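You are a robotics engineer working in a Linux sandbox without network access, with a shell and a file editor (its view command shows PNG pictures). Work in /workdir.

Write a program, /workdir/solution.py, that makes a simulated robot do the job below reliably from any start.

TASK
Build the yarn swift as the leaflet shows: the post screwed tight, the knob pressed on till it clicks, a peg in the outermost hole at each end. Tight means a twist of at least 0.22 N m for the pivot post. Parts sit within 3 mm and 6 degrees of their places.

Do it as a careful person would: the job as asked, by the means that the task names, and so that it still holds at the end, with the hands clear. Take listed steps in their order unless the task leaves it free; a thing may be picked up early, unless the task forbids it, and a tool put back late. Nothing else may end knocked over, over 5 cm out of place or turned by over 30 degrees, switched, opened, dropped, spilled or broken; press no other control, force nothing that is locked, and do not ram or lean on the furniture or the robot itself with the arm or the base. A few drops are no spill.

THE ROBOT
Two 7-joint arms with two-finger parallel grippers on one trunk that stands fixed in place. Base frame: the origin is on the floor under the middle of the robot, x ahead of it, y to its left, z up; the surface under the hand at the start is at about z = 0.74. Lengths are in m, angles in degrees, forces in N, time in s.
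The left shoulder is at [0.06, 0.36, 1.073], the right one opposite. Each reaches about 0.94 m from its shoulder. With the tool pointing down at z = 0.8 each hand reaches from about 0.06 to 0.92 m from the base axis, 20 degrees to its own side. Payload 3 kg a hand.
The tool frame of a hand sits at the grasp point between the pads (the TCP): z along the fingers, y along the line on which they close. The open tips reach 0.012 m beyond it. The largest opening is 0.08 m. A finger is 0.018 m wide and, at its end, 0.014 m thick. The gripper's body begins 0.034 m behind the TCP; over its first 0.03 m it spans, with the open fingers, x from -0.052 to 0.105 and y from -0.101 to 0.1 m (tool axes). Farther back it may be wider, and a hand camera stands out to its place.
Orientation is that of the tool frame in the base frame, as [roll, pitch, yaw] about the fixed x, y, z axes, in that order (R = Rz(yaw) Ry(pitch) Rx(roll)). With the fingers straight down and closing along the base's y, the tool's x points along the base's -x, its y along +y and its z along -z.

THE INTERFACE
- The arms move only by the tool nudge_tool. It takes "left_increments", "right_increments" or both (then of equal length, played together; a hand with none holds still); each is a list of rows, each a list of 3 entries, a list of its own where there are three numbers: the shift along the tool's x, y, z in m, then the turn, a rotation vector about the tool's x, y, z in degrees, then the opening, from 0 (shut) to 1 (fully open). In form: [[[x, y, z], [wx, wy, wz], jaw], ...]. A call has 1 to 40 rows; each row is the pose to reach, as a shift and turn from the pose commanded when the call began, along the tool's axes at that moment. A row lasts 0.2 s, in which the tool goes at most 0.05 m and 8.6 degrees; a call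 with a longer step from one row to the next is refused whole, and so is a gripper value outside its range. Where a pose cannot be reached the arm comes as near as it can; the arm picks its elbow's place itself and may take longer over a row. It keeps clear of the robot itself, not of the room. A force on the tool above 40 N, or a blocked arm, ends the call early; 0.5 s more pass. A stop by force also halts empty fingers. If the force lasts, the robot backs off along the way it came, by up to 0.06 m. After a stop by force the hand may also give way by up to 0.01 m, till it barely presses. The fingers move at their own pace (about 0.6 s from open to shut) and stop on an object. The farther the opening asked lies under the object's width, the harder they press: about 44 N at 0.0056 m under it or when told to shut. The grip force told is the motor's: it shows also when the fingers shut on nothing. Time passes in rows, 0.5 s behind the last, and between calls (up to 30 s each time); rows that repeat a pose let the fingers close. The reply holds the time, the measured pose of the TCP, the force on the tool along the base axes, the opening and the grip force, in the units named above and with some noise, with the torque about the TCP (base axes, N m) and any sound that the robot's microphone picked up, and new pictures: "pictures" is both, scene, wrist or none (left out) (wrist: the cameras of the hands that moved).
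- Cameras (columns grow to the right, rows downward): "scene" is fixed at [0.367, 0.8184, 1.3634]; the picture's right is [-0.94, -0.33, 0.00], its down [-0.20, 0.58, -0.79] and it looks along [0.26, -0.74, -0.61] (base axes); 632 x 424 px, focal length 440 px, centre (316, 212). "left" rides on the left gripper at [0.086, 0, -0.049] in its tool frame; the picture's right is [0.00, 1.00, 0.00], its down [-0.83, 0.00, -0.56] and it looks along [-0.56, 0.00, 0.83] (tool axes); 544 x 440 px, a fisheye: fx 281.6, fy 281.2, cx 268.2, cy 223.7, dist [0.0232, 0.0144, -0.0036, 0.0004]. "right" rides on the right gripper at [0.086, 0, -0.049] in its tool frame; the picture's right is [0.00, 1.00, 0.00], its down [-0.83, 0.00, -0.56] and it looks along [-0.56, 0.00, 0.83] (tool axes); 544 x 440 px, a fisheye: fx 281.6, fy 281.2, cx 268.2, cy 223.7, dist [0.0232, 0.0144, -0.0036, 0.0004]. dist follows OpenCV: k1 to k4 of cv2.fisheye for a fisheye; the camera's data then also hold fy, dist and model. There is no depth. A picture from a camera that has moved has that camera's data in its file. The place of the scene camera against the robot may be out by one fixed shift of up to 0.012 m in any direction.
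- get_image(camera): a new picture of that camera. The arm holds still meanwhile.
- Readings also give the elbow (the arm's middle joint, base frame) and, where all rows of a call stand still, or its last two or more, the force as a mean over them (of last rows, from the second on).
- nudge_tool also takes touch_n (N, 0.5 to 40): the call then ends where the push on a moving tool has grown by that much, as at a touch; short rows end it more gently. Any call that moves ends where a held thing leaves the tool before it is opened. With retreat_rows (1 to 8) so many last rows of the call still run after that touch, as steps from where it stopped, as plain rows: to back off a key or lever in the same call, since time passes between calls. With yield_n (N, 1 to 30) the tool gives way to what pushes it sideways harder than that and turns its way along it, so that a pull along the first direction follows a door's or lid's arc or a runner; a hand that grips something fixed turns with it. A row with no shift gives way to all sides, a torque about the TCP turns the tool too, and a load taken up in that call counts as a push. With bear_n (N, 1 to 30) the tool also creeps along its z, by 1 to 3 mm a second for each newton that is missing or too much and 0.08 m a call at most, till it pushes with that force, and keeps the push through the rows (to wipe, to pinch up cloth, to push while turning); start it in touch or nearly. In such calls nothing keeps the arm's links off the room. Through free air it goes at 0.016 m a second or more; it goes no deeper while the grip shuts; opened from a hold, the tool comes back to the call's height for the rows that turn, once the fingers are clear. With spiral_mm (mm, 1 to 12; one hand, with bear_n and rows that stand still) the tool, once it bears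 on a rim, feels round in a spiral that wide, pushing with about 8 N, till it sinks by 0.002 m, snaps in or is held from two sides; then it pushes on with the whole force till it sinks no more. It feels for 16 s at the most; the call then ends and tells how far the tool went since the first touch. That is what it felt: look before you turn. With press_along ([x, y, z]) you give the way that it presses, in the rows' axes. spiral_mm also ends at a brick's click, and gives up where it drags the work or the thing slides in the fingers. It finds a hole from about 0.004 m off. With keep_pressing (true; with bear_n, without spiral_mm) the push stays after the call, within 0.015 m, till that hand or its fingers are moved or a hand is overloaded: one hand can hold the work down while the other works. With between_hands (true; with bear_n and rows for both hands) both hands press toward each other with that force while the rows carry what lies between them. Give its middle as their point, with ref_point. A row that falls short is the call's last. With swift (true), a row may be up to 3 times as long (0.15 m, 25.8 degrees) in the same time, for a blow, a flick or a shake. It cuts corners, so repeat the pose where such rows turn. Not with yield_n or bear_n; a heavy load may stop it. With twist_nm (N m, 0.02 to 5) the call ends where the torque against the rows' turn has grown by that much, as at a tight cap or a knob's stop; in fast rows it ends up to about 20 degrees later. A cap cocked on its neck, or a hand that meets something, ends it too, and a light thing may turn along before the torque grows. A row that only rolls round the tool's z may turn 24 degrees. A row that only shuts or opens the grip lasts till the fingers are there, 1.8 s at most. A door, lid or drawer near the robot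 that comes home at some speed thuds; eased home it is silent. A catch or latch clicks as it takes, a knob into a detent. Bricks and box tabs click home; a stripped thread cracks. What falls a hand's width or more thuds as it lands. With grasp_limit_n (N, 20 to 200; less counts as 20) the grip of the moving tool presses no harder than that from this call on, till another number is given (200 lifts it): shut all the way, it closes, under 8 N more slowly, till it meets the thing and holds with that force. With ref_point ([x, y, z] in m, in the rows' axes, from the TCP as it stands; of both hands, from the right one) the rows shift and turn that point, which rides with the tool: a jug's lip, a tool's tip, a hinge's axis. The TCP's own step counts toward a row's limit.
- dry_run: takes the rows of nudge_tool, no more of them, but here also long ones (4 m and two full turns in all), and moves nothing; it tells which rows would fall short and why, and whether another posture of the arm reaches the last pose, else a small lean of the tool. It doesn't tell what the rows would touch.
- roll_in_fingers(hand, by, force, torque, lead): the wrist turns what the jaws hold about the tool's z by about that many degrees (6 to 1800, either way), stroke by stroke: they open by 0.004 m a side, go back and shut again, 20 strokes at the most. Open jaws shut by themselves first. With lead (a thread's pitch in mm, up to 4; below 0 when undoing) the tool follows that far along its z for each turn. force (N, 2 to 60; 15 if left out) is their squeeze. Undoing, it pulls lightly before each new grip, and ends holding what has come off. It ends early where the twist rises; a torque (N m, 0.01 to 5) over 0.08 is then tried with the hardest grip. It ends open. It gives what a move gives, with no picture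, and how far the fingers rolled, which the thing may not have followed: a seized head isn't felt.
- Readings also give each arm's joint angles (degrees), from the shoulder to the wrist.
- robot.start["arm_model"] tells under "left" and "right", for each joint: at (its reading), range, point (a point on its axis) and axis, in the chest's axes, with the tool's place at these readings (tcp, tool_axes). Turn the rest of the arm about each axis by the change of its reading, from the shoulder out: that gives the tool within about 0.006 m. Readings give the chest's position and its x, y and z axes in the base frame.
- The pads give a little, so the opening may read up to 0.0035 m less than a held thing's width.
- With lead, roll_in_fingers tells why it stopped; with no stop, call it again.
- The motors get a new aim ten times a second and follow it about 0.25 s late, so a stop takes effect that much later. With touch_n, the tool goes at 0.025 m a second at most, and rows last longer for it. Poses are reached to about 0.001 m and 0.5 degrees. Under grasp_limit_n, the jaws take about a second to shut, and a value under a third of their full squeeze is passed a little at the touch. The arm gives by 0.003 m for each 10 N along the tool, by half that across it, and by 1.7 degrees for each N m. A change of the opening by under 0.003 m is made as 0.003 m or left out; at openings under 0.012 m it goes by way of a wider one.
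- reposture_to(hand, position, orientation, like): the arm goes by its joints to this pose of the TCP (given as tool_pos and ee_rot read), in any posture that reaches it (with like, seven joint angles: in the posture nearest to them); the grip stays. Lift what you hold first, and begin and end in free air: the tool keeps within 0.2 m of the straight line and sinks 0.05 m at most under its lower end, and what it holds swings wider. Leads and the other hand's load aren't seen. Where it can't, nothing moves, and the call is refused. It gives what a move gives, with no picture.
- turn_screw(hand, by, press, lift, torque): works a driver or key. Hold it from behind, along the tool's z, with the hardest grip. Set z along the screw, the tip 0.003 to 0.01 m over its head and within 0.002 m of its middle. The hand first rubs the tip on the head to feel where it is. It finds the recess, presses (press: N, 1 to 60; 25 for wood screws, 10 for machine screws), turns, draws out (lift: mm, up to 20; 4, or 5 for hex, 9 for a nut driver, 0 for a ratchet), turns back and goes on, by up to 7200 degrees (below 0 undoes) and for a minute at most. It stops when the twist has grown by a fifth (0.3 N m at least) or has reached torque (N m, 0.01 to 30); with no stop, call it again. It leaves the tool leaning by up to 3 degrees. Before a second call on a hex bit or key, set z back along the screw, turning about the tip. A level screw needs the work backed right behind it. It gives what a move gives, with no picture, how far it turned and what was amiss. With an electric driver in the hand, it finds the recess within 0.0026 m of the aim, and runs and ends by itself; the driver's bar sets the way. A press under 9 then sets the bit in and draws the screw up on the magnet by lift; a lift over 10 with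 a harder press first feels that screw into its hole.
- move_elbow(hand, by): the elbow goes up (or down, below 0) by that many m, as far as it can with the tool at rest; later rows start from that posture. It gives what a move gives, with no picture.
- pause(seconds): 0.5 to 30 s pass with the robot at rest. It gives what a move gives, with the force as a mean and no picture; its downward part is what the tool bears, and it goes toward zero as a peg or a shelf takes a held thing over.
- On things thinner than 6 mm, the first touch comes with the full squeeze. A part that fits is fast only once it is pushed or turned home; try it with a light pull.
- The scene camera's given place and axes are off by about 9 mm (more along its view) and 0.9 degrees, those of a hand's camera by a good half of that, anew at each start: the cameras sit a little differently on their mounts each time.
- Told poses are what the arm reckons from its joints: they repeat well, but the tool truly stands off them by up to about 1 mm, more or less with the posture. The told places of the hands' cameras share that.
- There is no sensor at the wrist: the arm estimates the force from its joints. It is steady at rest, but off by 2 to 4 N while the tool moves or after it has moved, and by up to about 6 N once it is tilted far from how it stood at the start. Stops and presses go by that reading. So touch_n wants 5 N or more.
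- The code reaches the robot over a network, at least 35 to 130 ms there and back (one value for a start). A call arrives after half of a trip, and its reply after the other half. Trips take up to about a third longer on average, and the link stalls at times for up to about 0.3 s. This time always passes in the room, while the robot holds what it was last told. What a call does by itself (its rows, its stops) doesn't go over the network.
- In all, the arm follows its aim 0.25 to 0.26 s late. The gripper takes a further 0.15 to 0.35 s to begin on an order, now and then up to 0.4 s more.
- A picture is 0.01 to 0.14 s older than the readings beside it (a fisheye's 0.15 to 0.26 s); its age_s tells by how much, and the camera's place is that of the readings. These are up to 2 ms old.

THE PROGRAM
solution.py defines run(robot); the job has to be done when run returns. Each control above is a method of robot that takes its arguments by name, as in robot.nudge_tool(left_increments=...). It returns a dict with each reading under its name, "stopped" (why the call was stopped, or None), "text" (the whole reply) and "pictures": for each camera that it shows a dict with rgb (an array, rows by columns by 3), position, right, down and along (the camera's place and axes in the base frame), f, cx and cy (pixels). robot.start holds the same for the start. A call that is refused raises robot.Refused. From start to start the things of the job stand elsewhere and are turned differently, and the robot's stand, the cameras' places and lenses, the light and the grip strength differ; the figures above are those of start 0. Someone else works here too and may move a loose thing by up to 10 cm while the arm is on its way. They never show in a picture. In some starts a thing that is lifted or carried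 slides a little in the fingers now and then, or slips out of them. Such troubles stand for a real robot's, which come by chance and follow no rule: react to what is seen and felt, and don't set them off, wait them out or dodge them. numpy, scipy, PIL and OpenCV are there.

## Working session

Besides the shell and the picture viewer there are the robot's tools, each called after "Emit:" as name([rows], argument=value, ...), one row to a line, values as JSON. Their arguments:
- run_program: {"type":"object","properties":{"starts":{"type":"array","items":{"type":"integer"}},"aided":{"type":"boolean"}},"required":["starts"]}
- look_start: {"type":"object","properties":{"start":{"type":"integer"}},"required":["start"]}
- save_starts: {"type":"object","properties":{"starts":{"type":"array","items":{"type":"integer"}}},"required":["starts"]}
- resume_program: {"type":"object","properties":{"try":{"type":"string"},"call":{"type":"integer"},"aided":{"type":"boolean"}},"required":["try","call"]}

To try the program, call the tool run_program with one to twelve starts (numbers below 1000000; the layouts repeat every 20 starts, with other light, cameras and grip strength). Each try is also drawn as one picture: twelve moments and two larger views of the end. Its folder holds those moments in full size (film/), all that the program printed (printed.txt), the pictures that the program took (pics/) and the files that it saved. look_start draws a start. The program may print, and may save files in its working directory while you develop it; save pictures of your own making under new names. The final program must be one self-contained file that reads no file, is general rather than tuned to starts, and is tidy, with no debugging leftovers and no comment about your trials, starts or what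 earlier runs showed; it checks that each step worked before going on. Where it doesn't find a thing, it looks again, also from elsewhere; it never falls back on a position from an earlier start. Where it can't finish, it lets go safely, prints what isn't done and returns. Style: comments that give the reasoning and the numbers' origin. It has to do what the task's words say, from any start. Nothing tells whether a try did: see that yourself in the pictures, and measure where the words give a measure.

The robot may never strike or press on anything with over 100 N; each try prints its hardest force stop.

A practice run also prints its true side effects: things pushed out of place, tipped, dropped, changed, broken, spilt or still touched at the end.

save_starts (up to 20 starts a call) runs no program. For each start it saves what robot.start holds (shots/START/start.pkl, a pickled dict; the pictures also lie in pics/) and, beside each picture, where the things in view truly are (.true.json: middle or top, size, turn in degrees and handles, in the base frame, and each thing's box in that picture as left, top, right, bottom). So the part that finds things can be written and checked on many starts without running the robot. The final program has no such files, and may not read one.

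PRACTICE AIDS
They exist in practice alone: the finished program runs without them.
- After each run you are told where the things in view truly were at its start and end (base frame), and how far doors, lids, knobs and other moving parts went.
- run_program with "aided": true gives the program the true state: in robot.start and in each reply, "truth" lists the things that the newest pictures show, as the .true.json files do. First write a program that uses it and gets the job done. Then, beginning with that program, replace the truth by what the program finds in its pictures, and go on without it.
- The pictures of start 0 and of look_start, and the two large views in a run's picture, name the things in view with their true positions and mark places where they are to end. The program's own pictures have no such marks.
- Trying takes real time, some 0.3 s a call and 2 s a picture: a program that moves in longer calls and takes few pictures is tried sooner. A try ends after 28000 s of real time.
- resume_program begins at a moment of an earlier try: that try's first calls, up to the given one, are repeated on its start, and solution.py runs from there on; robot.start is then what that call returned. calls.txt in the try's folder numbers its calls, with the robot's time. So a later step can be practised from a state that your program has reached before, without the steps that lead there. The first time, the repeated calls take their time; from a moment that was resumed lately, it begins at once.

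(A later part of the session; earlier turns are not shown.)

```bash
cd /workdir; cat dev/p5_arm.py dev/p6_bench.py
```

```text
# ----------------------------------------------------------------------------- the arms

FULL_OPENING = 0.08
STEP, TURN_STEP = 0.045, 8.0       # per row; the limits are 0.05 m and 8.6 degrees


def tool_axes(yaw, lean=0.0):
    """Fingers down, turned by `yaw`; a positive lean points them away from the camera's side, as in reaching ahead."""
    return turn(yaw * Z) @ turn(-lean * Y) @ DOWN


class Chain:
    """An arm's joints, to judge beforehand whether a pose is in easy reach."""

    def __init__(self, model, chest):
        self.points, self.axes = chest(model["point"]), np.array(model["axis"]) @ chest.R.T
        self.home, self.limits = np.array(model["at"]), np.array(model["range"])
        self.tool = chest @ Pose(model["tcp"], Rotation.from_matrix(np.array(model["tool_axes"]).T).as_matrix())

    def forward(self, joints):
        """The tool's pose and each joint's point and axis."""
        turns = turn(self.axes * (joints - self.home)[:, None])
        moved, points, axes = Pose(), [], []
        for point, axis, R in zip(self.points, self.axes, turns):
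            points.append(moved(point))
            axes.append(moved.R @ axis)
            moved = moved @ Pose(point - R @ point, R)
        return moved @ self.tool, np.array(points), np.array(axes)

    def solve(self, pose):
        """Joint angles for a pose with the elbow up (third joint at 0), or None."""
        joints = np.array([0.0, 20, 0, 110, 0, 50, 0])
        outward = pose.p - 0.21 * pose.R[:, 2] - self.points[0]       # the wrist is 0.21 m behind the TCP
        joints[0] = heading(outward) * np.sign(self.axes[0, 2])
        now, _, axes = self.forward(joints)
        wanted = swing(pose.R[:, 2], now.R[:, 2]) @ pose.R
        joints[6] = turn_vector(wanted @ now.R.T) @ axes[6]
        free = [0, 1, 3, 4, 5, 6]
        for _ in range(40):
            now, points, axes = self.forward(joints)
            miss = np.concatenate([pose.p - now.p, 0.3 * np.radians(turn_vector(pose.R @ now.R.T))])
            if np.linalg.norm(miss) < 1 * MM:
                middle = self.limits[6].mean()
                joints[6] = middle + wrap(joints[6] - middle)
                return joints
            jacobian = np.hstack([np.cross(axes, now.p - points), 0.3 * axes])[free].T
            step = np.degrees(np.linalg.solve(jacobian.T @ jacobian + 1e-4 * np.eye(6), jacobian.T @ miss))
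            joints[free] += step / max(1, np.abs(step).max() / 20)
        return None

    def ease(self, pose):
        """Degrees to spare at the tightest joint; negative where the pose is out of reach."""
        joints = self.solve(pose)
        if joints is None:
            return -90.0
        spare = np.minimum(joints - self.limits[:, 0], self.limits[:, 1] - joints)
        stretched = (joints[3] - 30) / 2      # the arm is at its longest with the elbow near 27 degrees
        return min(spare.min(), stretched, 75 - abs(joints[4]))


class Setback(Exception):
    """Something went wrong that a new look and another attempt may mend."""


class Arm:
    def __init__(self, robot, side):
        start = robot.start
        self.robot, self.side, self.sign = robot, side, 1 if side == "left" else -1
        self.chain = Chain(start["arm_model"][side], Pose(start["chest position"], np.array(start["chest axes"]).T))
        self.camera = Camera()
        self.width = FULL_OPENING      # the opening asked for
        self.held = self.grip = None   # the part in the fingers, and its pose in the tool frame
        self.sounds = ""
        self.note(start)
        self.aim = self.pose           # the commanded pose, from which rows count

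    def note(self, reply):
        side = self.side
        self.pose = Pose(reply[f"{side}_tool_pos"], Rotation.from_euler("xyz", reply[f"{side}_ee_rot"], degrees=True).as_matrix())
        self.opening, self.joints = reply[f"{side}_opening"], np.array(reply[f"{side}_joint angles"])
        self.sounds += "".join(line for line in reply["text"].splitlines() if line.startswith("heard"))
        if self.held:
            self.held.pose = self.pose @ self.grip
        return reply

    @property
    def lag(self):
        """How far the tool is held up above its aim. The arm gives 3 mm for 10 N, a finer gauge than its force reading."""
        return self.pose.p[2] - self.aim.p[2]

    def azimuth(self, point):
        return heading(point - self.chain.points[0])

    def split(self, pose):
        """A pose's tilt (a rotation vector) and its yaw, counted within the last joint's range."""
        _, _, z, w = Rotation.from_matrix(pose.R @ DOWN.T).as_quat()
        middle = self.azimuth(pose.p) + self.sign * self.chain.limits[6].mean()
        yaw = middle + wrap(2 * heading([w, z]) - middle)
        return np.append(turn_vector(turn(-yaw * Z) @ pose.R @ DOWN.T), yaw)

    def way(self, a, b, step=STEP):
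        """Poses on the straight line from a to b, a row apart; the first and the last step are half as long."""
        first, change = self.split(a), self.split(b) - self.split(a)
        rows = max(np.linalg.norm(b.p - a.p) / step, (np.linalg.norm(change[:3]) + abs(change[3])) / TURN_STEP)
        count = int(rows) + 1
        shares = np.minimum((np.arange(count + 1) + 0.5) / count, 1) if rows > 0.5 else [1]
        return [Pose(a.p + t * (b.p - a.p), turn((first + t * change)[3] * Z) @ turn((first + t * change)[:3]) @ DOWN) for t in shares]

    def follow(self, poses, **options):
        """Sends one row for each pose, with the present opening. Gives the reason of a stop, or None."""
        for k in range(0, len(poses), 40):
            steps = [self.aim.inverse() @ pose for pose in poses[k:k + 40]]
            rows = [[step.p.tolist(), turn_vector(step.R).tolist(), self.width / FULL_OPENING] for step in steps]
            stopped = self.note(self.robot.nudge_tool(**{f"{self.side}_increments": rows}, **options))["stopped"]
            self.aim = self.pose if stopped else poses[k:k + 40][-1]
            if stopped:
                return stopped
        return None

    def move(self, *poses, step=STEP):
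        """Goes through the poses in free air."""
        stopped = self.follow([pose for a, b in zip((self.aim,) + poses, poses) for pose in self.way(a, b, step)] + [poses[-1]])
        miss = self.aim.inverse() @ self.pose
        if stopped or np.linalg.norm(miss.p) > 4 * MM or np.linalg.norm(turn_vector(miss.R)) > 3:
            self.aim = self.pose
            raise Setback(f"the {self.side} hand did not get to its place ({stopped or 'it fell short'})")
        self.aim = self.aim @ Pose(0.3 * miss.p, turn(0.3 * turn_vector(miss.R)))     # lest rounding add up

    def jaws(self, width, **options):
        self.width = min(width, FULL_OPENING)
        self.follow([self.aim] * 2, **options)

    def view(self):
        return View(self.robot.get_image(camera=self.side)["pictures"][self.side], self.camera, self.pose, self.opening)


# ----------------------------------------------------------------------------- room and grips

Grip = namedtuple("Grip", "cost pose width thickness firm")      # pose: of the tool, in the part's frame
FINGER_ROOM = 6 * MM       # on each side of a part as the open fingers come down


def gap(boxes, pose, cloud):
    """How far boxes in that pose are from the nearest point of the cloud; negative if they cut into it."""
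    local = pose.inverse()(cloud[np.abs(cloud - pose.p).max(1) < 0.3])
    return min(np.maximum(low - local, local - high).max(1).min(initial=1.0) for low, high in boxes)


def hand_gap(pose, opening, cloud):
    """The same for the hand, and with the table."""
    boxes = finger_boxes(opening) + HAND_BOXES
    lowest = min(pose((low + high) / 2)[2] - np.abs(pose.R[2]) @ (high - low) / 2 for low, high in boxes)
    return min(gap(boxes, pose, cloud), lowest - TABLE_Z)


def backed_off(tool, by):
    """The tool moved away from a grip, as nearly upward as the jaws allow."""
    closing = tool.R[:, 1]
    return tool.shifted(by * unit(Z - closing[2] * closing))


def straightened(part):
    """The part's pose without a tilt that is only noise, or a peg's play in its hole."""
    bar = part.shape in BARS
    if angle_between(part.pose.R[:, 2], Z) > (2 if bar else 7):
        return part.pose
    return part.pose.turned(swing(part.pose.R[:, 2], Z), part.pose((0 if bar else 0.73) * part.shape.height * Z))


def bar_grips(part):
    """Across the bar, beside the notch: 33 mm off the middle leaves 6 mm between a finger and the bar that crosses it."""
    shape, roll = part.shape, roll_of(part.pose)
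    for skew in np.arange(0, abs(roll) + 1, 7) * np.sign(roll):        # the hand is too wide to follow every roll
        across = shape.width * np.cos(np.radians(skew)) + shape.height * abs(np.sin(np.radians(skew)))
        for yaw, offset, lean, depth in product((0, 180), (33, -33, 52, -52, 72, -72, 100, -100), (0, 8, -12, -25), (5, 3, 0, -3, -6, -8.5)):
            firm = depth > -5 and abs(skew) < 10 and abs(offset) < 80
            cost = (abs(offset) - 33) / 15 + (offset < 0) + abs(lean) / 10 + (5 - depth) / 3 + abs(skew) / 4 + 8 * (not firm)
            pose = Pose(offset * MM * level(yaw) - depth * MM * Z, tool_axes(yaw, lean)).turned(turn(-skew * X), -shape.height / 2 * Z)
            yield Grip(cost, pose, across + 2 * FINGER_ROOM, shape.width, firm)


# Grips on turned parts: height of the TCP over the foot and thickness there (mm), and the leans that suit. The heights
# keep the fingertips off whatever the part stands on, and its top (or the axle through it) off the palm.
TURNED_GRIPS = {POST: [(70, 8, (0,)), (28, 34, (-45, -55))],
                COLLAR: [(15, 32, (0,)), (17, 32, (-20, 10, -45, 45))],
                KNOB: [(22, 27, (0, -20, 15, -35, -45, -55))],
                PEG: [(82, 12.5, (0, 15, -15, 25, -25, 35, -35)), (70, 12.5, (45, -45, 55, -55))]}


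def turned_grips(part):
    """From any side if the part stands; if it lies, with the jaws level."""
    up = part.pose.R[2]
    yaws = range(0, 360, 15) if up[2] > 0.99 else (heading(up), heading(up) + 180)
    for (height, thickness, leans), yaw in product(TURNED_GRIPS[part.shape], yaws):
        across = thickness * MM if height == 70 and part.shape is POST else part.shape.width
        for lean, short in product(leans, (0,) if up[2] > 0.99 else (0, 4, 8)):      # a thin lying part is taken with the tips
            pose = Pose(height * MM * Z + short * MM * up, tool_axes(yaw, lean))
            yield Grip(abs(lean) / 10 + short / 3, pose, across + 2 * FINGER_ROOM, thickness * MM, True)


def variants(shape, pose):
    """The poses in which a part looks the same."""
    return [pose @ flat((0, 0, 0), yaw) for yaw in ((0, 180) if shape in BARS else range(0, 360, 15))]


def strain(arm, tool, opening, cloud):
    """What speaks against a hand pose: little room, joints near their limits, a long way round. Infinite if it can't be."""
    ease = arm.chain.ease(tool) if tool.R[2, 2] < -0.5 else -90
    if ease < 3:
        return np.inf
    room = min(hand_gap(backed_off(tool, by), opening, cloud) for by in (0, 0.02, 0.045))
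    if room < 0.8 * MM:
        return np.inf
    return max(0, 18 - ease) / 4 + max(0, 4 - room / MM) * 0.6 + abs(arm.split(tool)[3] - arm.split(arm.aim)[3]) / 150


# ----------------------------------------------------------------------------- moving about the table

OVERVIEW_Z = 1.06          # the fingertips clear the leaflet, the tallest thing, by 4 cm
CAMERA_AT, CAMERA_ALONG, CAMERA_ELEVATION = np.array([0.086, 0, -0.049]), np.array([-0.56, 0, 0.83]), 56      # data sheet
HOVER = 0.06               # from here the camera has the place of the grip in the middle of its picture


class Bench:
    """Both arms and the things on the table: looking, picking up and setting down, whatever the part."""

    def __init__(self, robot, things):
        self.robot, self.things = robot, things
        self.arms = Arm(robot, "left"), Arm(robot, "right")
        self.table = None

    def present(self, *without):
        return [thing for thing in self.things if thing.pose and thing not in without]

    def cloud(self, *without):
        return np.concatenate([np.zeros((0, 3))] + [thing.pose(thing.shape.skin) for thing in self.present(*without)])

    def nearest_arm(self, point):
        return min(self.arms, key=lambda arm: np.linalg.norm(point - arm.chain.points[0]))

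    def park(self, arm):
        rest = Pose([0.42, arm.sign * 0.46, OVERVIEW_Z], DOWN)
        if np.linalg.norm(arm.aim.p - rest.p) > 0.02:
            self.hop(arm, rest)
        if abs(arm.joints[2]) > 25:        # the elbow has drifted aside, which shortens the reach
            arm.note(self.robot.reposture_to(hand=arm.side, position=rest.p.tolist(), orientation=[180, 0, 180],
                                             like=arm.chain.solve(rest).tolist()))
            arm.aim = arm.pose

    def hop(self, arm, goal):
        """Up, across and down, no higher than the hand and its load need."""
        cloud = self.cloud(arm.held)

        def clear(pose):
            return (hand_gap(pose, max(arm.width, arm.opening), cloud) > 12 * MM
                    and (not arm.held or gap([arm.held.shape.bounds], pose @ arm.grip, cloud) > 12 * MM))

        z = max(arm.aim.p[2], goal.p[2])
        while z < OVERVIEW_Z + 0.04 and not all(map(clear, arm.way(arm.aim.at_height(z), goal.at_height(z), 0.025))):
            z += 0.015
        arm.move(arm.aim.at_height(z), goal.at_height(z), goal)

    def travel(self, arm, goal):
        for other in self.arms:
            if other is not arm:
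                self.park(other)
        self.hop(arm, goal)

    def look(self, arm, target, bearings, elevation=60, distance=0.22):
        """Views of a point from those bearings (counted from the arm's own direction), or as near to them as there is room."""
        views, cloud = [], self.cloud()
        arm.width = FULL_OPENING
        for bearing in bearings:
            for farther, share in product((0, 0.04, 0.08, 0.14), (1, 0.6, 0.2)):
                axes = tool_axes(arm.azimuth(target) + bearing * share, CAMERA_ELEVATION - elevation)
                pose = Pose(target - axes @ (CAMERA_AT + (distance + farther) * CAMERA_ALONG), axes)
                if arm.chain.ease(pose) > 6 and hand_gap(pose, FULL_OPENING, cloud) > 15 * MM:
                    self.travel(arm, pose)
                    views.append(arm.view())
                    break
        return views

    def choose_grip(self, part, goal):
        """The (cost, arm, grip) that serves best both to take the part and, if it is firm, to put it at the goal."""
        pose, everything, others = straightened(part), self.cloud(), self.cloud(part)
        grips = (bar_grips if part.shape in BARS else turned_grips)(Part(part.shape, pose))
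        best, at_goal = (np.inf, None, None), {}
        for grip, arm in product(sorted(grips, key=lambda grip: grip.cost), self.arms):
            cost = grip.cost + (arm is not self.nearest_arm(pose.p))
            if cost < best[0]:
                cost += strain(arm, pose @ grip.pose, grip.width, everything)
            if cost < best[0] and grip.firm:
                key = arm.side, *grip.pose.inverse().p.round(4), *grip.pose.R[2].round(3)       # alike from all sides
                if key not in at_goal:
                    at_goal[key] = min(strain(arm, end @ grip.pose, grip.width, others) for end in variants(part.shape, goal))
                cost += at_goal[key]
            if cost < best[0]:
                best = cost, arm, grip
        return best

    def pick(self, part, goal):
        """Takes the part firmly, in a way that suits the goal, and gives the arm that holds it."""
        for _ in range(4):
            if part.shape in BARS or straightened(part) is part.pose:       # one view does not show how it leans
                views = self.look(self.nearest_arm(part.pose.p), part.pose.p, (-60, 60))
                if not settle(part, views, self.present()):
                    raise Setback(f"the {part.name} is not where it was")
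            _, arm, grip = self.choose_grip(part, goal)
            if not grip:
                raise Setback(f"no hand can get at the {part.name}")
            arm.width = grip.width
            planned = straightened(part) @ grip.pose
            self.travel(arm, backed_off(planned, HOVER))
            if not best_fit([part], [Pose()], [arm.view()], (3, 3, 0.7, 1, 1, 2), self.present(), reaches=(16, 10, 6, 4, 3)):
                raise Setback(f"the {part.name} is not where it was")
            tool = straightened(part) @ grip.pose
            if np.linalg.norm(tool.p - planned.p) > 5 * MM:
                continue
            self.take(arm, part, tool, grip)
            if grip.firm and arm.opening < grip.thickness + 1.5 * MM:       # wider means that it is held by its corners
                return arm
            self.set_aside(arm)
        raise Setback(f"got no firm hold of the {part.name}")

    def reach_down(self, arm, tool):
        """Brings the open fingers round a part. If a tip lands on something just short of the aim, that depth will do."""
        arm.move(backed_off(tool, 0.045))
        arm.follow(arm.way(arm.aim, tool, 5 * MM) + [tool], touch_n=12)
        short = arm.pose.p[2] - tool.p[2]
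        if short > 5 * MM:
            raise Setback("a finger met something on the way down")
        if short > 1.3 * MM:
            arm.follow([arm.pose.raised(0.7 * MM)])

    def take(self, arm, part, tool, grip):
        self.reach_down(arm, tool)
        arm.jaws(0)
        if not max(2 * MM, grip.thickness - 6 * MM) < arm.opening < grip.width - 3 * MM:
            arm.jaws(grip.width)
            raise Setback(f"the fingers missed the {part.name}")
        held = arm.pose.inverse() @ straightened(part)
        arm.held, arm.grip = part, held.shifted(-held(grip.pose.p)[1] * Y)       # the jaws centre it
        arm.move(backed_off(arm.aim, 0.025), step=6 * MM)

    def check_grip(self, arm, view):
        """Sees how the part sits in the fingers now: between the pads it can slide, and swivel about their axis."""
        part, tool = arm.held, arm.pose
        slides = [(0, 0, 0), (0, 7, 0), (7, 0, 0), (-7, 0, 0), (0, 0, 12), (0, 0, -12), (0, 14, 0), (0, 5, 25), (0, 5, -25)]
        moves = [tool @ Pose((x * MM, 0, z * MM), turn(swivel * Y)) @ tool.inverse() for x, z, swivel in slides]
        if not best_fit([part], moves, [view], (3, 0.7, 3, 1, 5, 1), self.present(), reaches=(20, 12, 7, 4, 3), frame=tool):
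            raise Setback(f"the {part.name} does not show in the fingers")
        arm.grip = tool.inverse() @ part.pose

    def hand_for(self, arm, goal):
        """The best pose of the hand that has its part at the goal."""
        cloud, opening = self.cloud(arm.held), arm.opening + 2 * FINGER_ROOM
        tools = [end @ arm.grip.inverse() for end in variants(arm.held.shape, goal)]
        strains = [strain(arm, tool.raised(2 * MM), opening, cloud) for tool in tools]
        return tools[np.argmin(strains)] if min(strains) < np.inf else None

    def sink(self, arm, tool, step=4 * MM, give=2.5 * MM):
        """Lowers the hand in steps, till it is there, is held up by `give` or something is heard. Tells how far it is short."""
        arm.sounds = ""
        while arm.aim.p[2] > tool.p[2] + 1e-6 and arm.lag < give and not arm.sounds:
            z = max(arm.aim.p[2] - step, tool.p[2])
            stopped = arm.follow([tool.at_height((arm.aim.p[2] + z) / 2), tool.at_height(z)])
            if stopped:
                raise Setback(f"the {arm.side} hand was stopped ({stopped})")
        return arm.pose.p[2] - tool.p[2]

    def let_go(self, arm):
        """Takes the load off, opens and draws back."""
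        width = (arm.held.shape.width if arm.held else arm.opening) + 2 * FINGER_ROOM
        if arm.lag > MM:
            arm.follow([arm.aim.raised(arm.lag)])
        arm.held = None
        arm.jaws(width)
        arm.move(backed_off(arm.aim, HOVER), step=15 * MM)

    def free_spots(self, part, room):
        """Poses on the bare table with that much room round them, the nearest first."""
        shape, cloud = part.shape, self.cloud(part)
        rest = TABLE_Z - shape.bounds[0][2] + (RUBBER_FEET if shape in (STUD_BAR, CROSS_FOOT) else 0)
        steps = np.arange(-0.24, 0.25, 0.015)
        changes = grid(steps, steps, (0, 15, -15, 35, -35, 60, -60, 90) if shape in BARS else (0,)).reshape(-1, 3)
        for x, y, yaw in changes[np.argsort(np.linalg.norm(changes * (1, 1, 2 * MM), axis=1))]:
            spot = flat(part.pose.p + (x, y, 0), heading(part.pose.R[:, 0]) + yaw).at_height(rest)
            if self.on_table(spot(shape.skin[::7]), 0.03) and gap([shape.bounds], spot, cloud) > room:
                yield spot

    def on_table(self, points, margin):
        cells = np.clip(((points - TABLE_GRID[0, 0]) / CELL)[:, :2].astype(int), 0, np.array(self.table.shape) - 1)
        return self.table[cells[:, 0], cells[:, 1]].min() > margin

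    def set_down(self, arm, spots):
        """Puts the held part down at the first of the spots that the hand can serve."""
        tool = next(filter(None, (self.hand_for(arm, spot) for spot in spots)), None)
        if not tool:
            raise Setback(f"there is no room to put the {arm.held.name} down")
        self.travel(arm, tool.raised(0.016))
        self.sink(arm, tool.raised(-2 * MM), give=1.5 * MM)
        self.let_go(arm)

    def set_aside(self, arm):
        part = arm.held
        self.set_down(arm, self.free_spots(part, 0.028 if part.shape in BARS else 0.08))
```

```bash
cd /workdir; cat dev/p1_geom.py dev/p2_shapes.py dev/p3_fit.py
```

```text
from collections import namedtuple
from functools import cached_property, partial
from itertools import product

import cv2
import numpy as np
from scipy.ndimage import binary_fill_holes
from scipy.spatial.transform import Rotation

# ----------------------------------------------------------------------------- frames

X, Y, Z = np.eye(3)
DOWN = np.diag([-1.0, 1.0, -1.0])        # tool axes with the fingers down and the camera on the robot's side


def turn(vector):
    """Rotation matrix of a rotation vector in degrees."""
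    return Rotation.from_rotvec(vector, degrees=True).as_matrix()


def turn_vector(matrix):
    return Rotation.from_matrix(matrix).as_rotvec(degrees=True)


def unit(v):
    return v / np.linalg.norm(v, axis=-1, keepdims=True)


def heading(v):
    return np.degrees(np.arctan2(v[1], v[0]))


def level(angle):
    """Level unit vector with that heading."""
    return turn(angle * Z)[:, 0]


def wrap(angle, period=360.0):
    return (angle + period / 2) % period - period / 2


def angle_between(a, b):
    return np.degrees(np.arctan2(np.linalg.norm(np.cross(a, b)), a @ b))


def swing(a, b):
    """The smallest rotation that takes direction a to direction b."""
    axis = np.cross(a, b)
    return turn(axis / (np.linalg.norm(axis) + 1e-12) * angle_between(a, b))


class Pose:
    """A rigid placement: position p and axes R (as columns)."""

    def __init__(self, p=(0, 0, 0), R=np.eye(3)):
        self.p, self.R = np.array(p, float), np.array(R, float)

    def __matmul__(self, other):
        return Pose(self.p + self.R @ other.p, self.R @ other.R)

    def __call__(self, points):
        return np.asarray(points, float) @ self.R.T + self.p

    def inverse(self):
        return Pose(-self.R.T @ self.p, self.R.T)

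    def shifted(self, by):
        return Pose(self.p + by, self.R)

    def raised(self, by):
        return self.shifted(by * Z)

    def at_height(self, z):
        return self.raised(z - self.p[2])

    def turned(self, R, about):
        return Pose(about + R @ (self.p - about), R @ self.R)


def flat(p, yaw=0.0):
    return Pose(p, turn(yaw * Z))


# ----------------------------------------------------------------------------- shapes of the parts

MM = 0.001
OUTLINE, CREASE, BORE, STEEL = range(4)   # kinds of edge; each is searched for in its own way

# Colours as (middle, spread) of log(red / green), log(green / blue) and log(green), all relative to the grey table.
PALE = (0.17, 0.31, -0.05), (0.11, 0.16, 0.55)
DARK = (0.31, 0.16, -1.0), (0.18, 0.2, 0.7)
BRASS = (0.25, 0.75, -0.5), (0.18, 0.33, 0.9)
RED = (0.95, 0.0, -1.0), (0.42, 0.3, 1.0)
BLUE = (-0.25, -0.28, -0.5), (0.17, 0.19, 1.2)
GREY = (0.0, 0.0, -0.1), (0.09, 0.09, 0.6)
PAPER = (0.0, 0.0, 0.45), (0.1, 0.1, 0.3)


def ring(radius, count):
    a = (np.arange(count) + 0.5) * 2 * np.pi / count
    out = np.column_stack([np.cos(a), np.sin(a), np.zeros(count)])
    return out * radius, out, np.cross(Z, out)


def grid(*axes):
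    return np.stack(np.meshgrid(*axes, indexing="ij"), -1)


def box_skin(low, high, spacing):
    """Points on the surface of a box."""
    points = grid(*[np.linspace(a, b, int((b - a) / spacing) + 2) for a, b in zip(low, high)]).reshape(-1, 3)
    return points[np.any(np.isclose(points, low) | np.isclose(points, high), axis=1)]


def boxes_mm(*spans):
    """Boxes from their (x0, x1, y0, y1, z0, z1) in mm."""
    return [tuple(np.sort(np.reshape(span, (3, 2)), axis=1).T * MM) for span in spans]


class Shape:
    """Sharp edges are kept as samples: point, tangent and the normals of the two faces that meet there."""

    def __init__(self, colour):
        self.colour = colour
        self.sharp = [np.zeros((0, 3))] * 4 + [np.zeros(0, int)]
        self.cones = []       # (r0, z0, r1, z1, kind): bands of a turned body, whose outline depends on the eye
        self.boxes = []       # (low corner, high corner)
        self.profiles = []    # (z, r) of turned bodies

    def add_sharp(self, points, tangent, normal_a, normal_b, kind):
        new = [np.broadcast_to(v, points.shape) for v in (points, tangent, normal_a, normal_b)]
        self.sharp = [np.concatenate(pair) for pair in zip(self.sharp, new + [np.full(len(points), kind)])]

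    def add_line(self, a, b, normal_a, normal_b, spacing):
        count = max(1, int(np.linalg.norm(b - a) / spacing))
        points = a + np.outer((np.arange(count) + 0.5) / count, b - a)
        self.add_sharp(points, unit(b - a), normal_a, normal_b, OUTLINE)

    def add_turned(self, profile, kind=OUTLINE):
        """A body of revolution about z; the profile is (radius, height) in mm from the foot up."""
        profile = np.array(profile, float) * MM
        closed = np.vstack([[0, profile[0, 1]], profile, [0, profile[-1, 1]]])
        steps = unit(np.diff(closed, axis=0))
        normals = np.column_stack([steps[:, 1], -steps[:, 0]])
        for (r, z), below, above in zip(profile, normals, normals[1:]):
            if below[0] * above[1] - below[1] * above[0] > 0.05:     # only convex rims can be part of the outline
                points, out, tangent = ring(r, max(12, int(2 * np.pi * r / (2.5 * MM))))
                self.add_sharp(points + z * Z, tangent, out * below[0] + below[1] * Z, out * above[0] + above[1] * Z, kind)
        self.cones += [(*a, *b, kind) for a, b in zip(profile, profile[1:]) if b[1] - a[1] > 1.4 * MM]
        self.profiles.append((profile[:, 1], profile[:, 0]))

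    def add_bore(self, centre, side):
        """The dark mouth of an 8.8 mm bore, at the bottom of its 2 mm chamfer; `side` is the way it opens (+-1)."""
        points, out, tangent = ring(BORE_RADIUS, 14)
        self.add_sharp(points + centre - side * BORE_CHAMFER * Z, tangent, out, side * Z, BORE)

    def holds(self, points, margin=0.0):
        """Which points lie inside the shape grown by `margin`."""
        hit = np.zeros(points.shape[:-1], bool)
        for low, high in self.boxes:
            hit |= np.all((points > low - margin) & (points < high + margin), axis=-1)
        for z, r in self.profiles:
            hit |= ((points[..., 2] > z[0] - margin) & (points[..., 2] < z[-1] + margin)
                    & (np.hypot(points[..., 0], points[..., 1]) < np.interp(points[..., 2], z, r) + margin))
        return hit

    @cached_property
    def skin(self):
        """Points on the surface, closer together than a finger is thick."""
        points = [box_skin(low, high, 8 * MM) for low, high in self.boxes]
        for z, r in self.profiles:
            points += [ring(np.interp(h, z, r), 12)[0] + h * Z for h in np.union1d(z, np.arange(z[0], z[-1], 8 * MM))]
            points += [ring(share * r[end], 12)[0] + z[end] * Z for end in (0, -1) for share in (0.2, 0.6)]
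        return np.concatenate(points)

    @cached_property
    def bounds(self):
        return self.skin.min(0), self.skin.max(0)

    def edges(self, eye):
        """Points, tangents, outward directions and kinds of the edges that face an eye (in the shape's frame)."""
        points, tangents, a, b, kinds = self.sharp
        to_eye = unit(eye - points)
        fa, fb = np.sum(a * to_eye, 1), np.sum(b * to_eye, 1)
        bore = kinds == BORE
        outline = ~bore & (np.maximum(fa, fb) > 0.03) & (np.minimum(fa, fb) < 0.03)
        crease = (kinds == OUTLINE) & (np.minimum(fa, fb) > 0.3) & (np.sum(a * b, 1) < 0.3)
        keep = outline | crease | (bore & (fb > 0.72))       # from flatter views the chamfer's rim hides the bore
        found = [(points[keep], tangents[keep], np.where(bore[:, None], a, a + b)[keep], np.where(crease, CREASE, kinds)[keep])]
        rho, azimuth = np.hypot(eye[0], eye[1]) + 1e-9, np.arctan2(eye[1], eye[0])
        for r0, z0, r1, z1, kind in self.cones:
            slope = (r1 - r0) / (z1 - z0)
            cosine = (r0 + slope * (eye[2] - z0)) / rho      # where the band's surface is edge-on to the eye
            if abs(cosine) < 0.9:
                count = max(1, int((z1 - z0) / (2.5 * MM)))
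                t = ((np.arange(count) + 0.5) / count)[:, None]
                for side in (-1, 1):
                    out = level(np.degrees(azimuth + side * np.arccos(cosine)))
                    on = out * (r0 + t * (r1 - r0)) + Z * (z0 + t * (z1 - z0))
                    found.append((on, np.tile(unit(out * slope + Z), (count, 1)), np.tile(out - slope * Z, (count, 1)), np.full(count, kind)))
        return [np.concatenate(column) for column in zip(*found)]


def notched_bar(colour, length, width, height, notch_side, holes):
    """A bar along x with a half-depth lap notch as wide as itself; its frame is at the middle of its top face."""
    shape = Shape(colour)
    l, w, h, n, c = length / 2, width / 2, height, width / 2 + NOTCH_PLAY, NOTCH_CHAMFER
    side_view = np.array([(-l, -h), (l, -h), (l, 0), (n + c, 0), (n, -c), (n, -h / 2), (-n, -h / 2), (-n, -c), (-n - c, 0), (-l, 0)])
    if notch_side < 0:
        side_view = (side_view * [1, -1] - [0, h])[::-1]
    corners = np.column_stack([side_view[:, 0], np.zeros(len(side_view)), side_view[:, 1]])
    steps = unit(np.roll(corners, -1, 0) - corners)
    normals = np.cross(Y, steps)
    for i, corner in enumerate(corners):
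        following = corners[(i + 1) % len(corners)]
        if np.linalg.norm(following - corner) > 2 * c:
            for side in (-1, 1):
                shape.add_line(corner + side * w * Y, following + side * w * Y, normals[i], side * Y, 5 * MM)
        if normals[i - 1] @ steps[i] < 0:      # convex
            shape.add_line(corner - w * Y, corner + w * Y, normals[i - 1], normals[i], 3 * MM)
    web = (-h, -h / 2) if notch_side > 0 else (-h / 2, 0)
    shape.boxes = [(np.array(low), np.array(high)) for low, high in
                   [((-l, -w, -h), (-n, w, 0)), ((n, -w, -h), (l, w, 0)), ((-l, -w, web[0]), (l, w, web[1]))]]
    for x in holes:
        shape.add_bore(np.array([x, 0, web[1] if x == 0 else 0]), 1)
    shape.length, shape.width, shape.height = length, width, height
    return shape


def turned(colour, profile, steel=None, bore=False):
    """A part turned about z; its frame is at the middle of its foot."""
    shape = Shape(colour)
    shape.add_turned(profile)
    if steel:
        shape.add_turned(steel, STEEL)
    shape.height = max(z[-1] for z, _ in shape.profiles)
    shape.width = 2 * max(r for r, _ in profile) * MM
    if bore:
        shape.add_bore(shape.height * Z, 1)
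    return shape


def tray(length, width, *fittings):
    """A tray with a 5 mm floor and a 13 mm rim; its frame is at the middle of its underside. Sizes in mm."""
    shape = Shape(BLUE)
    l, w = length / 2, width / 2
    shape.boxes = boxes_mm((-l, l, -w, w, 0, 5), (-l, l, -w, 5 - w, 0, 13), (-l, l, w - 5, w, 0, 13),
                           (-l, 5 - l, -w, w, 0, 13), (l - 5, l, -w, w, 0, 13), *fittings)
    for out, far, half in ((X, l, w), (-X, l, w), (Y, w, l), (-Y, w, l)):
        along = np.cross(Z, out) * (half - 15)       # the corners are rounded
        for z, face in ((0, -Z), (13, Z)):
            shape.add_line((out * far - along + z * Z) * MM, (out * far + along + z * Z) * MM, out, face, 10 * MM)
    shape.length, shape.width = length * MM, width * MM
    return shape


def finger_boxes(opening):
    """Pads and the flaring fingers above them, in the tool frame."""
    h = opening / 2 / MM
    return boxes_mm(*[(-x, x, side * (h + inner), side * (h + outer), top, end) for side in (-1, 1)
                      for x, inner, outer, top, end in ((9, 0, 16, 3, TIP / MM), (9, 0, 21, -9, 3), (11, 4, 27, -34, -9))])


# The hand in the tool frame, from the data sheet and pictures: palm, camera, its strut, a plug on the far side, the wrist.
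TIP = 12 * MM
HAND_BOXES = boxes_mm((-22, 22, -101, 101, -50, -34), (-32, 32, -104, 104, -105, -50), (60, 112, -24, 24, -95, -34),
                      (0, 125, -24, 24, -125, -60), (-58, -22, -35, 35, -90, -42), (-60, 60, -60, 60, -270, -105))

# All sizes were measured in calibrated close-ups of the kit.
BORE_RADIUS, BORE_CHAMFER = 4.2 * MM, 1.5 * MM
NOTCH_PLAY, NOTCH_CHAMFER, RUBBER_FEET = 0.4 * MM, 2 * MM, 3 * MM
ARM_HOLES = np.array([-165, -130, -95, 0, 95, 130, 165]) * MM
STUD_BAR = notched_bar(DARK, 240 * MM, 36 * MM, 20 * MM, 1, [])
STUD_BAR.add_turned([(4, -10), (4, 13), (3, 14)], STEEL)
CROSS_FOOT = notched_bar(DARK, 240 * MM, 36 * MM, 20 * MM, -1, [0])
LOWER_ARM = notched_bar(PALE, 360 * MM, 30 * MM, 18 * MM, 1, ARM_HOLES)
UPPER_ARM = notched_bar(PALE, 360 * MM, 30 * MM, 18 * MM, -1, ARM_HOLES)
POST = turned(PALE, [(17, 0), (17, 40), (13, 50)], steel=[(3.9, 50), (3.9, 92), (2.4, 94)])
COLLAR = turned(BRASS, [(16, 0), (16, 12)], bore=True)
KNOB = turned(RED, [(11.7, 0), (11.7, 15), (13.7, 20), (13.5, 25), (5, 31)])
PEG = turned(DARK, [(2.4, 0), (3.9, 1.5), (3.9, 16), (8.8, 16), (8.8, 20), (6.25, 28), (6.25, 92), (8.8, 100), (8.7, 105), (5.3, 112)])
BARS = STUD_BAR, CROSS_FOOT, LOWER_ARM, UPPER_ARM
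ARM_TRAY = tray(380, 230, (-94, -86, -100, 100, 5, 13), (86, 94, -100, 100, 5, 13))      # with its two rails
PEG_TRAY = tray(250, 230, (67, 93, -83, 83, 5, 23))                                      # with the peg rack
LEAFLET = Shape(PAPER)       # an A3 sheet on its long edge, leaning back by 27 degrees onto a prop: a flight of steps
LEAFLET.boxes = boxes_mm(*[(z / 2, z / 2 + 16, -210, 210, z, z + 27) for z in range(0, 265, 27)])
LEAFLET_FOOT = Shape(PAPER)  # the strip of table that it hides, by which it is found
LEAFLET_FOOT.boxes = boxes_mm((0, 40, -210, 210, 0, 8))


# ----------------------------------------------------------------------------- pictures


class Camera:
    """What is learnt about a hand camera: how it sits off its stated place, and its colour cast."""

    def __init__(self):
        self.mount, self.tint, self.calibrated = Pose(), None, False


class View:
    """One picture of a hand camera, white-balanced on the table."""

    def __init__(self, picture, camera, tool, opening):
        self.camera = camera
        axes = np.column_stack([picture["right"], picture["down"], picture["along"]])
        self.told = Pose(picture["position"], Rotation.from_matrix(axes).as_matrix())
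        self.focal, self.centre = np.array([picture["f"], picture["fy"]]), np.array([picture["cx"], picture["cy"]])
        self.dist = picture["dist"]
        rgb = picture["rgb"].astype(np.float32)
        h, w = rgb.shape[:2]
        self.open = np.zeros((h, w), np.float32)       # 1 where neither the lens's rim nor the hand blocks the view
        cv2.circle(self.open, (w // 2, h // 2), int(0.555 * w), 1, -1)
        grow = (0.5 if camera.calibrated else 7) * MM
        palm = boxes_mm(*[(-22, 22, y, y + 25, -70, -34) for y in range(-100, 100, 25)])      # in pieces, as the lens bends it
        for low, high in finger_boxes(opening) + palm:
            outline = cv2.convexHull(self.project(tool(box_skin(low - grow, high + grow, 10 * MM))).astype(np.int32))
            cv2.fillConvexPoly(self.open, outline, 0)
        cv2.rectangle(self.open, (0, 0), (w - 1, h - 1), 0, 8)
        greyish = (self.open > 0) & (rgb.min(2) > 0.72 * rgb.max(2)) & (rgb.min(2) > 50)
        table = np.median(rgb[greyish], axis=0) if greyish.any() else np.full(3, 140, np.float32)
        if camera.tint is None:       # the first picture is an overview, mostly of the table
            camera.tint = table / table[1]
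        self.rgb, self.table_level = rgb / camera.tint, table[1]

    @property
    def pose(self):
        return self.told @ self.camera.mount

    def pixels(self, local):
        """Pixel positions of points given in the camera's frame (OpenCV's fisheye model)."""
        r = np.linalg.norm(local[..., :2], axis=-1, keepdims=True) + 1e-12
        t = np.arctan2(r, local[..., 2:])
        (k1, k2, k3, k4), t2 = self.dist, t * t
        return local[..., :2] / r * t * (1 + t2 * (k1 + t2 * (k2 + t2 * (k3 + t2 * k4)))) * self.focal + self.centre

    def project(self, points):
        return self.pixels(self.pose.inverse()(points))

    def shows(self, points):
        return sample(self.open, self.project(points)) > 0.9

    def match(self, colour):
        """How well each pixel has that colour, from 0 to 1."""
        r, g, b = np.log((cv2.GaussianBlur(self.rgb, (0, 0), 0.8) + 2) / (self.table_level + 2)).transpose(2, 0, 1)
        off = sum(((value - middle) / spread) ** 2 for value, middle, spread in zip((r - g, g - b, g), *colour))
        return self.open / (1 + off**3)


def sample(image, uv):
    rows = uv.reshape(len(uv), -1, 2).astype(np.float32)
    return cv2.remap(image, rows[..., 0], rows[..., 1], cv2.INTER_LINEAR).reshape(uv.shape[:-1] + image.shape[2:])


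# ----------------------------------------------------------------------------- fitting shapes to edges

SEEN, SURE = 0.5, 0.9      # shares of an outline found: chance gives about 0.3, a right fit 0.7 and more


def warmth(rgb):
    """All parts are brown, tan, brass or red; the table is grey and the trays are blue."""
    return (rgb[..., 0] - rgb[..., 2]) / (rgb.sum(-1) + 30.0)


class Part:
    def __init__(self, shape, pose=None, name=""):
        self.shape, self.pose, self.name = shape, pose, name
        self.support = 0.0     # share of its visible outline that the last fit found in the pictures
        self.detail = 0.0      # the same for all edges near its middle, where the bars differ from each other


def hidden(points, eye, parts):
    """Which points have one of the parts between them and the eye."""
    depths = np.concatenate([np.arange(2, 20, 2), np.arange(20, 220, 5)]) * MM
    gap = np.linalg.norm(eye - points, axis=1)[:, None]
    trail = points[:, None] + unit(eye - points)[:, None] * np.minimum(depths, gap)[..., None]
    blocked = np.zeros(len(points), bool)
    for part in parts:
        ends = part.pose.inverse()(trail[:, [0, -1]])
        near = np.all((ends.max(1) > part.shape.bounds[0]) & (ends.min(1) < part.shape.bounds[1]), axis=1)
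        if near.any():
            blocked[near] |= part.shape.holds(part.pose.inverse()(trail[near]), -0.3 * MM).any(1)
    return blocked


def visible_edges(part, view, others):
    """The part's edge samples that the view should show: points, tangents, outward directions (own frame), kinds."""
    eye = view.pose.p
    edges = part.shape.edges(part.pose.inverse()(eye))
    world = part.pose(edges[0])
    keep = view.shows(world)
    plain = keep & (edges[3] != BORE)       # bores are not cut out of the solids
    keep[plain] = ~hidden(world[plain], eye, [part])
    keep[keep] = ~hidden(world[keep], eye, [other for other in others if other is not part])
    return [column[keep] for column in edges]


def find_edges(part, view, edges, reach):
    """Looks across each edge sample, `reach` pixels either way. Gives the found pixel, the normal and a weight."""
    points, tangents, outward, kinds = edges
    uv = view.project(part.pose(points))
    along = unit(view.project(part.pose(points + 0.2 * MM * tangents)) - uv + 1e-9)
    normal = along[:, ::-1] * [1, -1]
    normal *= np.where(np.sum(normal * (view.project(part.pose(points + 0.2 * MM * outward)) - uv), 1) < 0, -1, 1)[:, None]
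    s = np.arange(-reach - 2.5, reach + 2.6, 0.5)
    line = uv[:, None] + s[None, :, None] * normal[:, None]
    colour = sum(sample(view.rgb, line + k * along[:, None]) for k in (-1.2, 0, 1.2)) / 3
    inner, outer, s = colour[:, :-10], colour[:, 10:], s[5:-5]       # 2.5 px inside and outside of each candidate
    step = colour[:, 7:-3] - colour[:, 3:-7]
    strength = np.linalg.norm(step, axis=2)
    sign = -1 if part.shape.colour is BLUE else 1
    warm_in, warm_out = sign * warmth(inner), sign * warmth(outer)
    fall = warm_in - warm_out
    # An outline has the part's warm colour inside; a bore is darker inside; steel is colourless inside.
    belief = np.select([kinds[:, None] == k for k in (OUTLINE, CREASE, BORE)],
                       [np.clip(warm_in / 0.05, 0.05, 1) * np.clip(0.5 + fall / 0.15, 0.15, 1),
                        np.clip(np.minimum(warm_in, warm_out) / 0.06, 0, 1) * np.clip(1 - np.abs(fall) / 0.12, 0, 1),
                        1.0 * (step.sum(2) > 0)],
                       np.clip(1.5 - np.abs(warm_in) / 0.1, 0.1, 1))
    peak = np.zeros_like(strength, bool)
    peak[:, 1:-1] = (strength[:, 1:-1] >= strength[:, :-2]) & (strength[:, 1:-1] > strength[:, 2:])
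    score = peak * belief * np.sqrt(strength) * np.exp(-0.5 * (s / (1.2 * reach)) ** 2)
    rows, best = np.arange(len(uv)), np.clip(score.argmax(1), 1, len(s) - 2)
    before, here, after = (strength[rows, best + k] for k in (-1, 0, 1))
    offset = s[best] + 0.5 * np.clip(0.5 * (before - after) / np.minimum(before - 2 * here + after, -1e-6), -1, 1)
    weight = (score[rows, best] > 0) * belief[rows, best] * np.clip((here - 5) / 20, 0, 1)    # 5 grey levels is grain
    return uv + offset[:, None] * normal, normal, weight * np.where(kinds == CREASE, 0.3, 1.0)


def small_move(by):
    """The pose of six numbers: mm along and degrees about the axes."""
    return Pose(by[:3] * MM, turn(by[3:]))


def fit(parts, views, slack, others=(), reaches=(12, 8, 5, 3, 2.5), frame=None, camera=None):
    """Moves the parts till their edges lie on those in the views (Gauss-Newton with Cauchy weights).

    `slack` is how far they may be from their present poses (sigmas in mm and degrees). Each part moves by itself
    along the base axes or, with `frame`, all as one about that frame. With `camera`, its mount is fitted as well.
    Gives the share of their outlines that was found."""
    bodies = len(parts) if frame is None else 1
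    slack = np.concatenate([np.tile(slack, bodies), [5, 5, 5, 0.6, 0.6, 0.6] if camera else []])   # the mount's stated scatter
    moved = np.zeros(len(slack))
    scene = list(parts) + [other for other in others if other not in parts]
    for reach in reaches:
        pairs = []
        for i, part in enumerate(parts):
            for view in views:
                edges = visible_edges(part, view, scene)
                if len(edges[0]):
                    pairs.append((i, view, edges, *find_edges(part, view, edges, reach)))
        for _ in range(3):
            frames = [frame or Pose(part.pose.p) for part in parts]
            normal_matrix, gradient = np.diag(1 / slack**2), -moved / slack**2
            found, expected = np.zeros((2, len(parts), 2))
            for i, view, edges, target, normal, weight in pairs:
                lens, world = view.pose, parts[i].pose(edges[0])
                local = lens.inverse()(world)
                uv = view.pixels(local)
                miss = np.sum((target - uv) * normal, 1)
                slope = np.column_stack([np.sum((view.pixels(local + 1e-5 * d) - uv) * normal, 1) / 1e-5 for d in (X, Y, Z)])
                in_frame = slope @ lens.R.T @ frames[i].R
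                jacobian = np.zeros((len(uv), len(slack) // 6, 6))
                jacobian[:, i % bodies] = np.hstack([in_frame * MM, np.radians(np.cross(frames[i].inverse()(world), in_frame))])
                if view.camera is camera:
                    jacobian[:, -1] = -np.hstack([slope * MM, np.radians(np.cross(local, slope))])
                jacobian = jacobian.reshape(len(uv), -1)
                w = 0.5 * weight / (1 + (miss / (0.3 * reach)) ** 2)
                normal_matrix += jacobian.T @ (jacobian * w[:, None])
                gradient += jacobian.T @ (w * miss)
                groups = np.array([edges[3] == OUTLINE, np.abs(edges[0][:, 0]) < 21 * MM])
                found[i] += np.sum(groups & (weight > 0.15) & (np.abs(miss) < 1.5), axis=1)
                expected[i] += groups.sum(1)
            delta = np.linalg.solve(normal_matrix, gradient)
            moved += delta
            steps = [small_move(six) for six in delta.reshape(-1, 6)]
            for i, part in enumerate(parts):
                part.pose = frames[i] @ steps[i % bodies] @ frames[i].inverse() @ part.pose
                part.support, part.detail = found[i] / np.maximum(expected[i], 15)
            if camera:
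                camera.mount = camera.mount @ steps[-1]
    return found[:, 0].sum() / max(expected[:, 0].sum(), 15)


def best_fit(parts, moves, views, slack, others, **options):
    """Fits from each of the first guesses, given as moves of the parts, and keeps the best if it counts as seen."""
    before, best = [part.pose for part in parts], (SEEN, None)
    for move in moves:
        for part, pose in zip(parts, before):
            part.pose = move @ pose
        support = fit(parts, views, slack, others, **options)
        if support > best[0]:
            best = support, [(part.pose, part.support, part.detail) for part in parts]
        if support > SURE:
            break
    for part, state in zip(parts, best[1] or [(pose, 0.0, 0.0) for pose in before]):
        part.pose, part.support, part.detail = state
    return best[1] is not None
```

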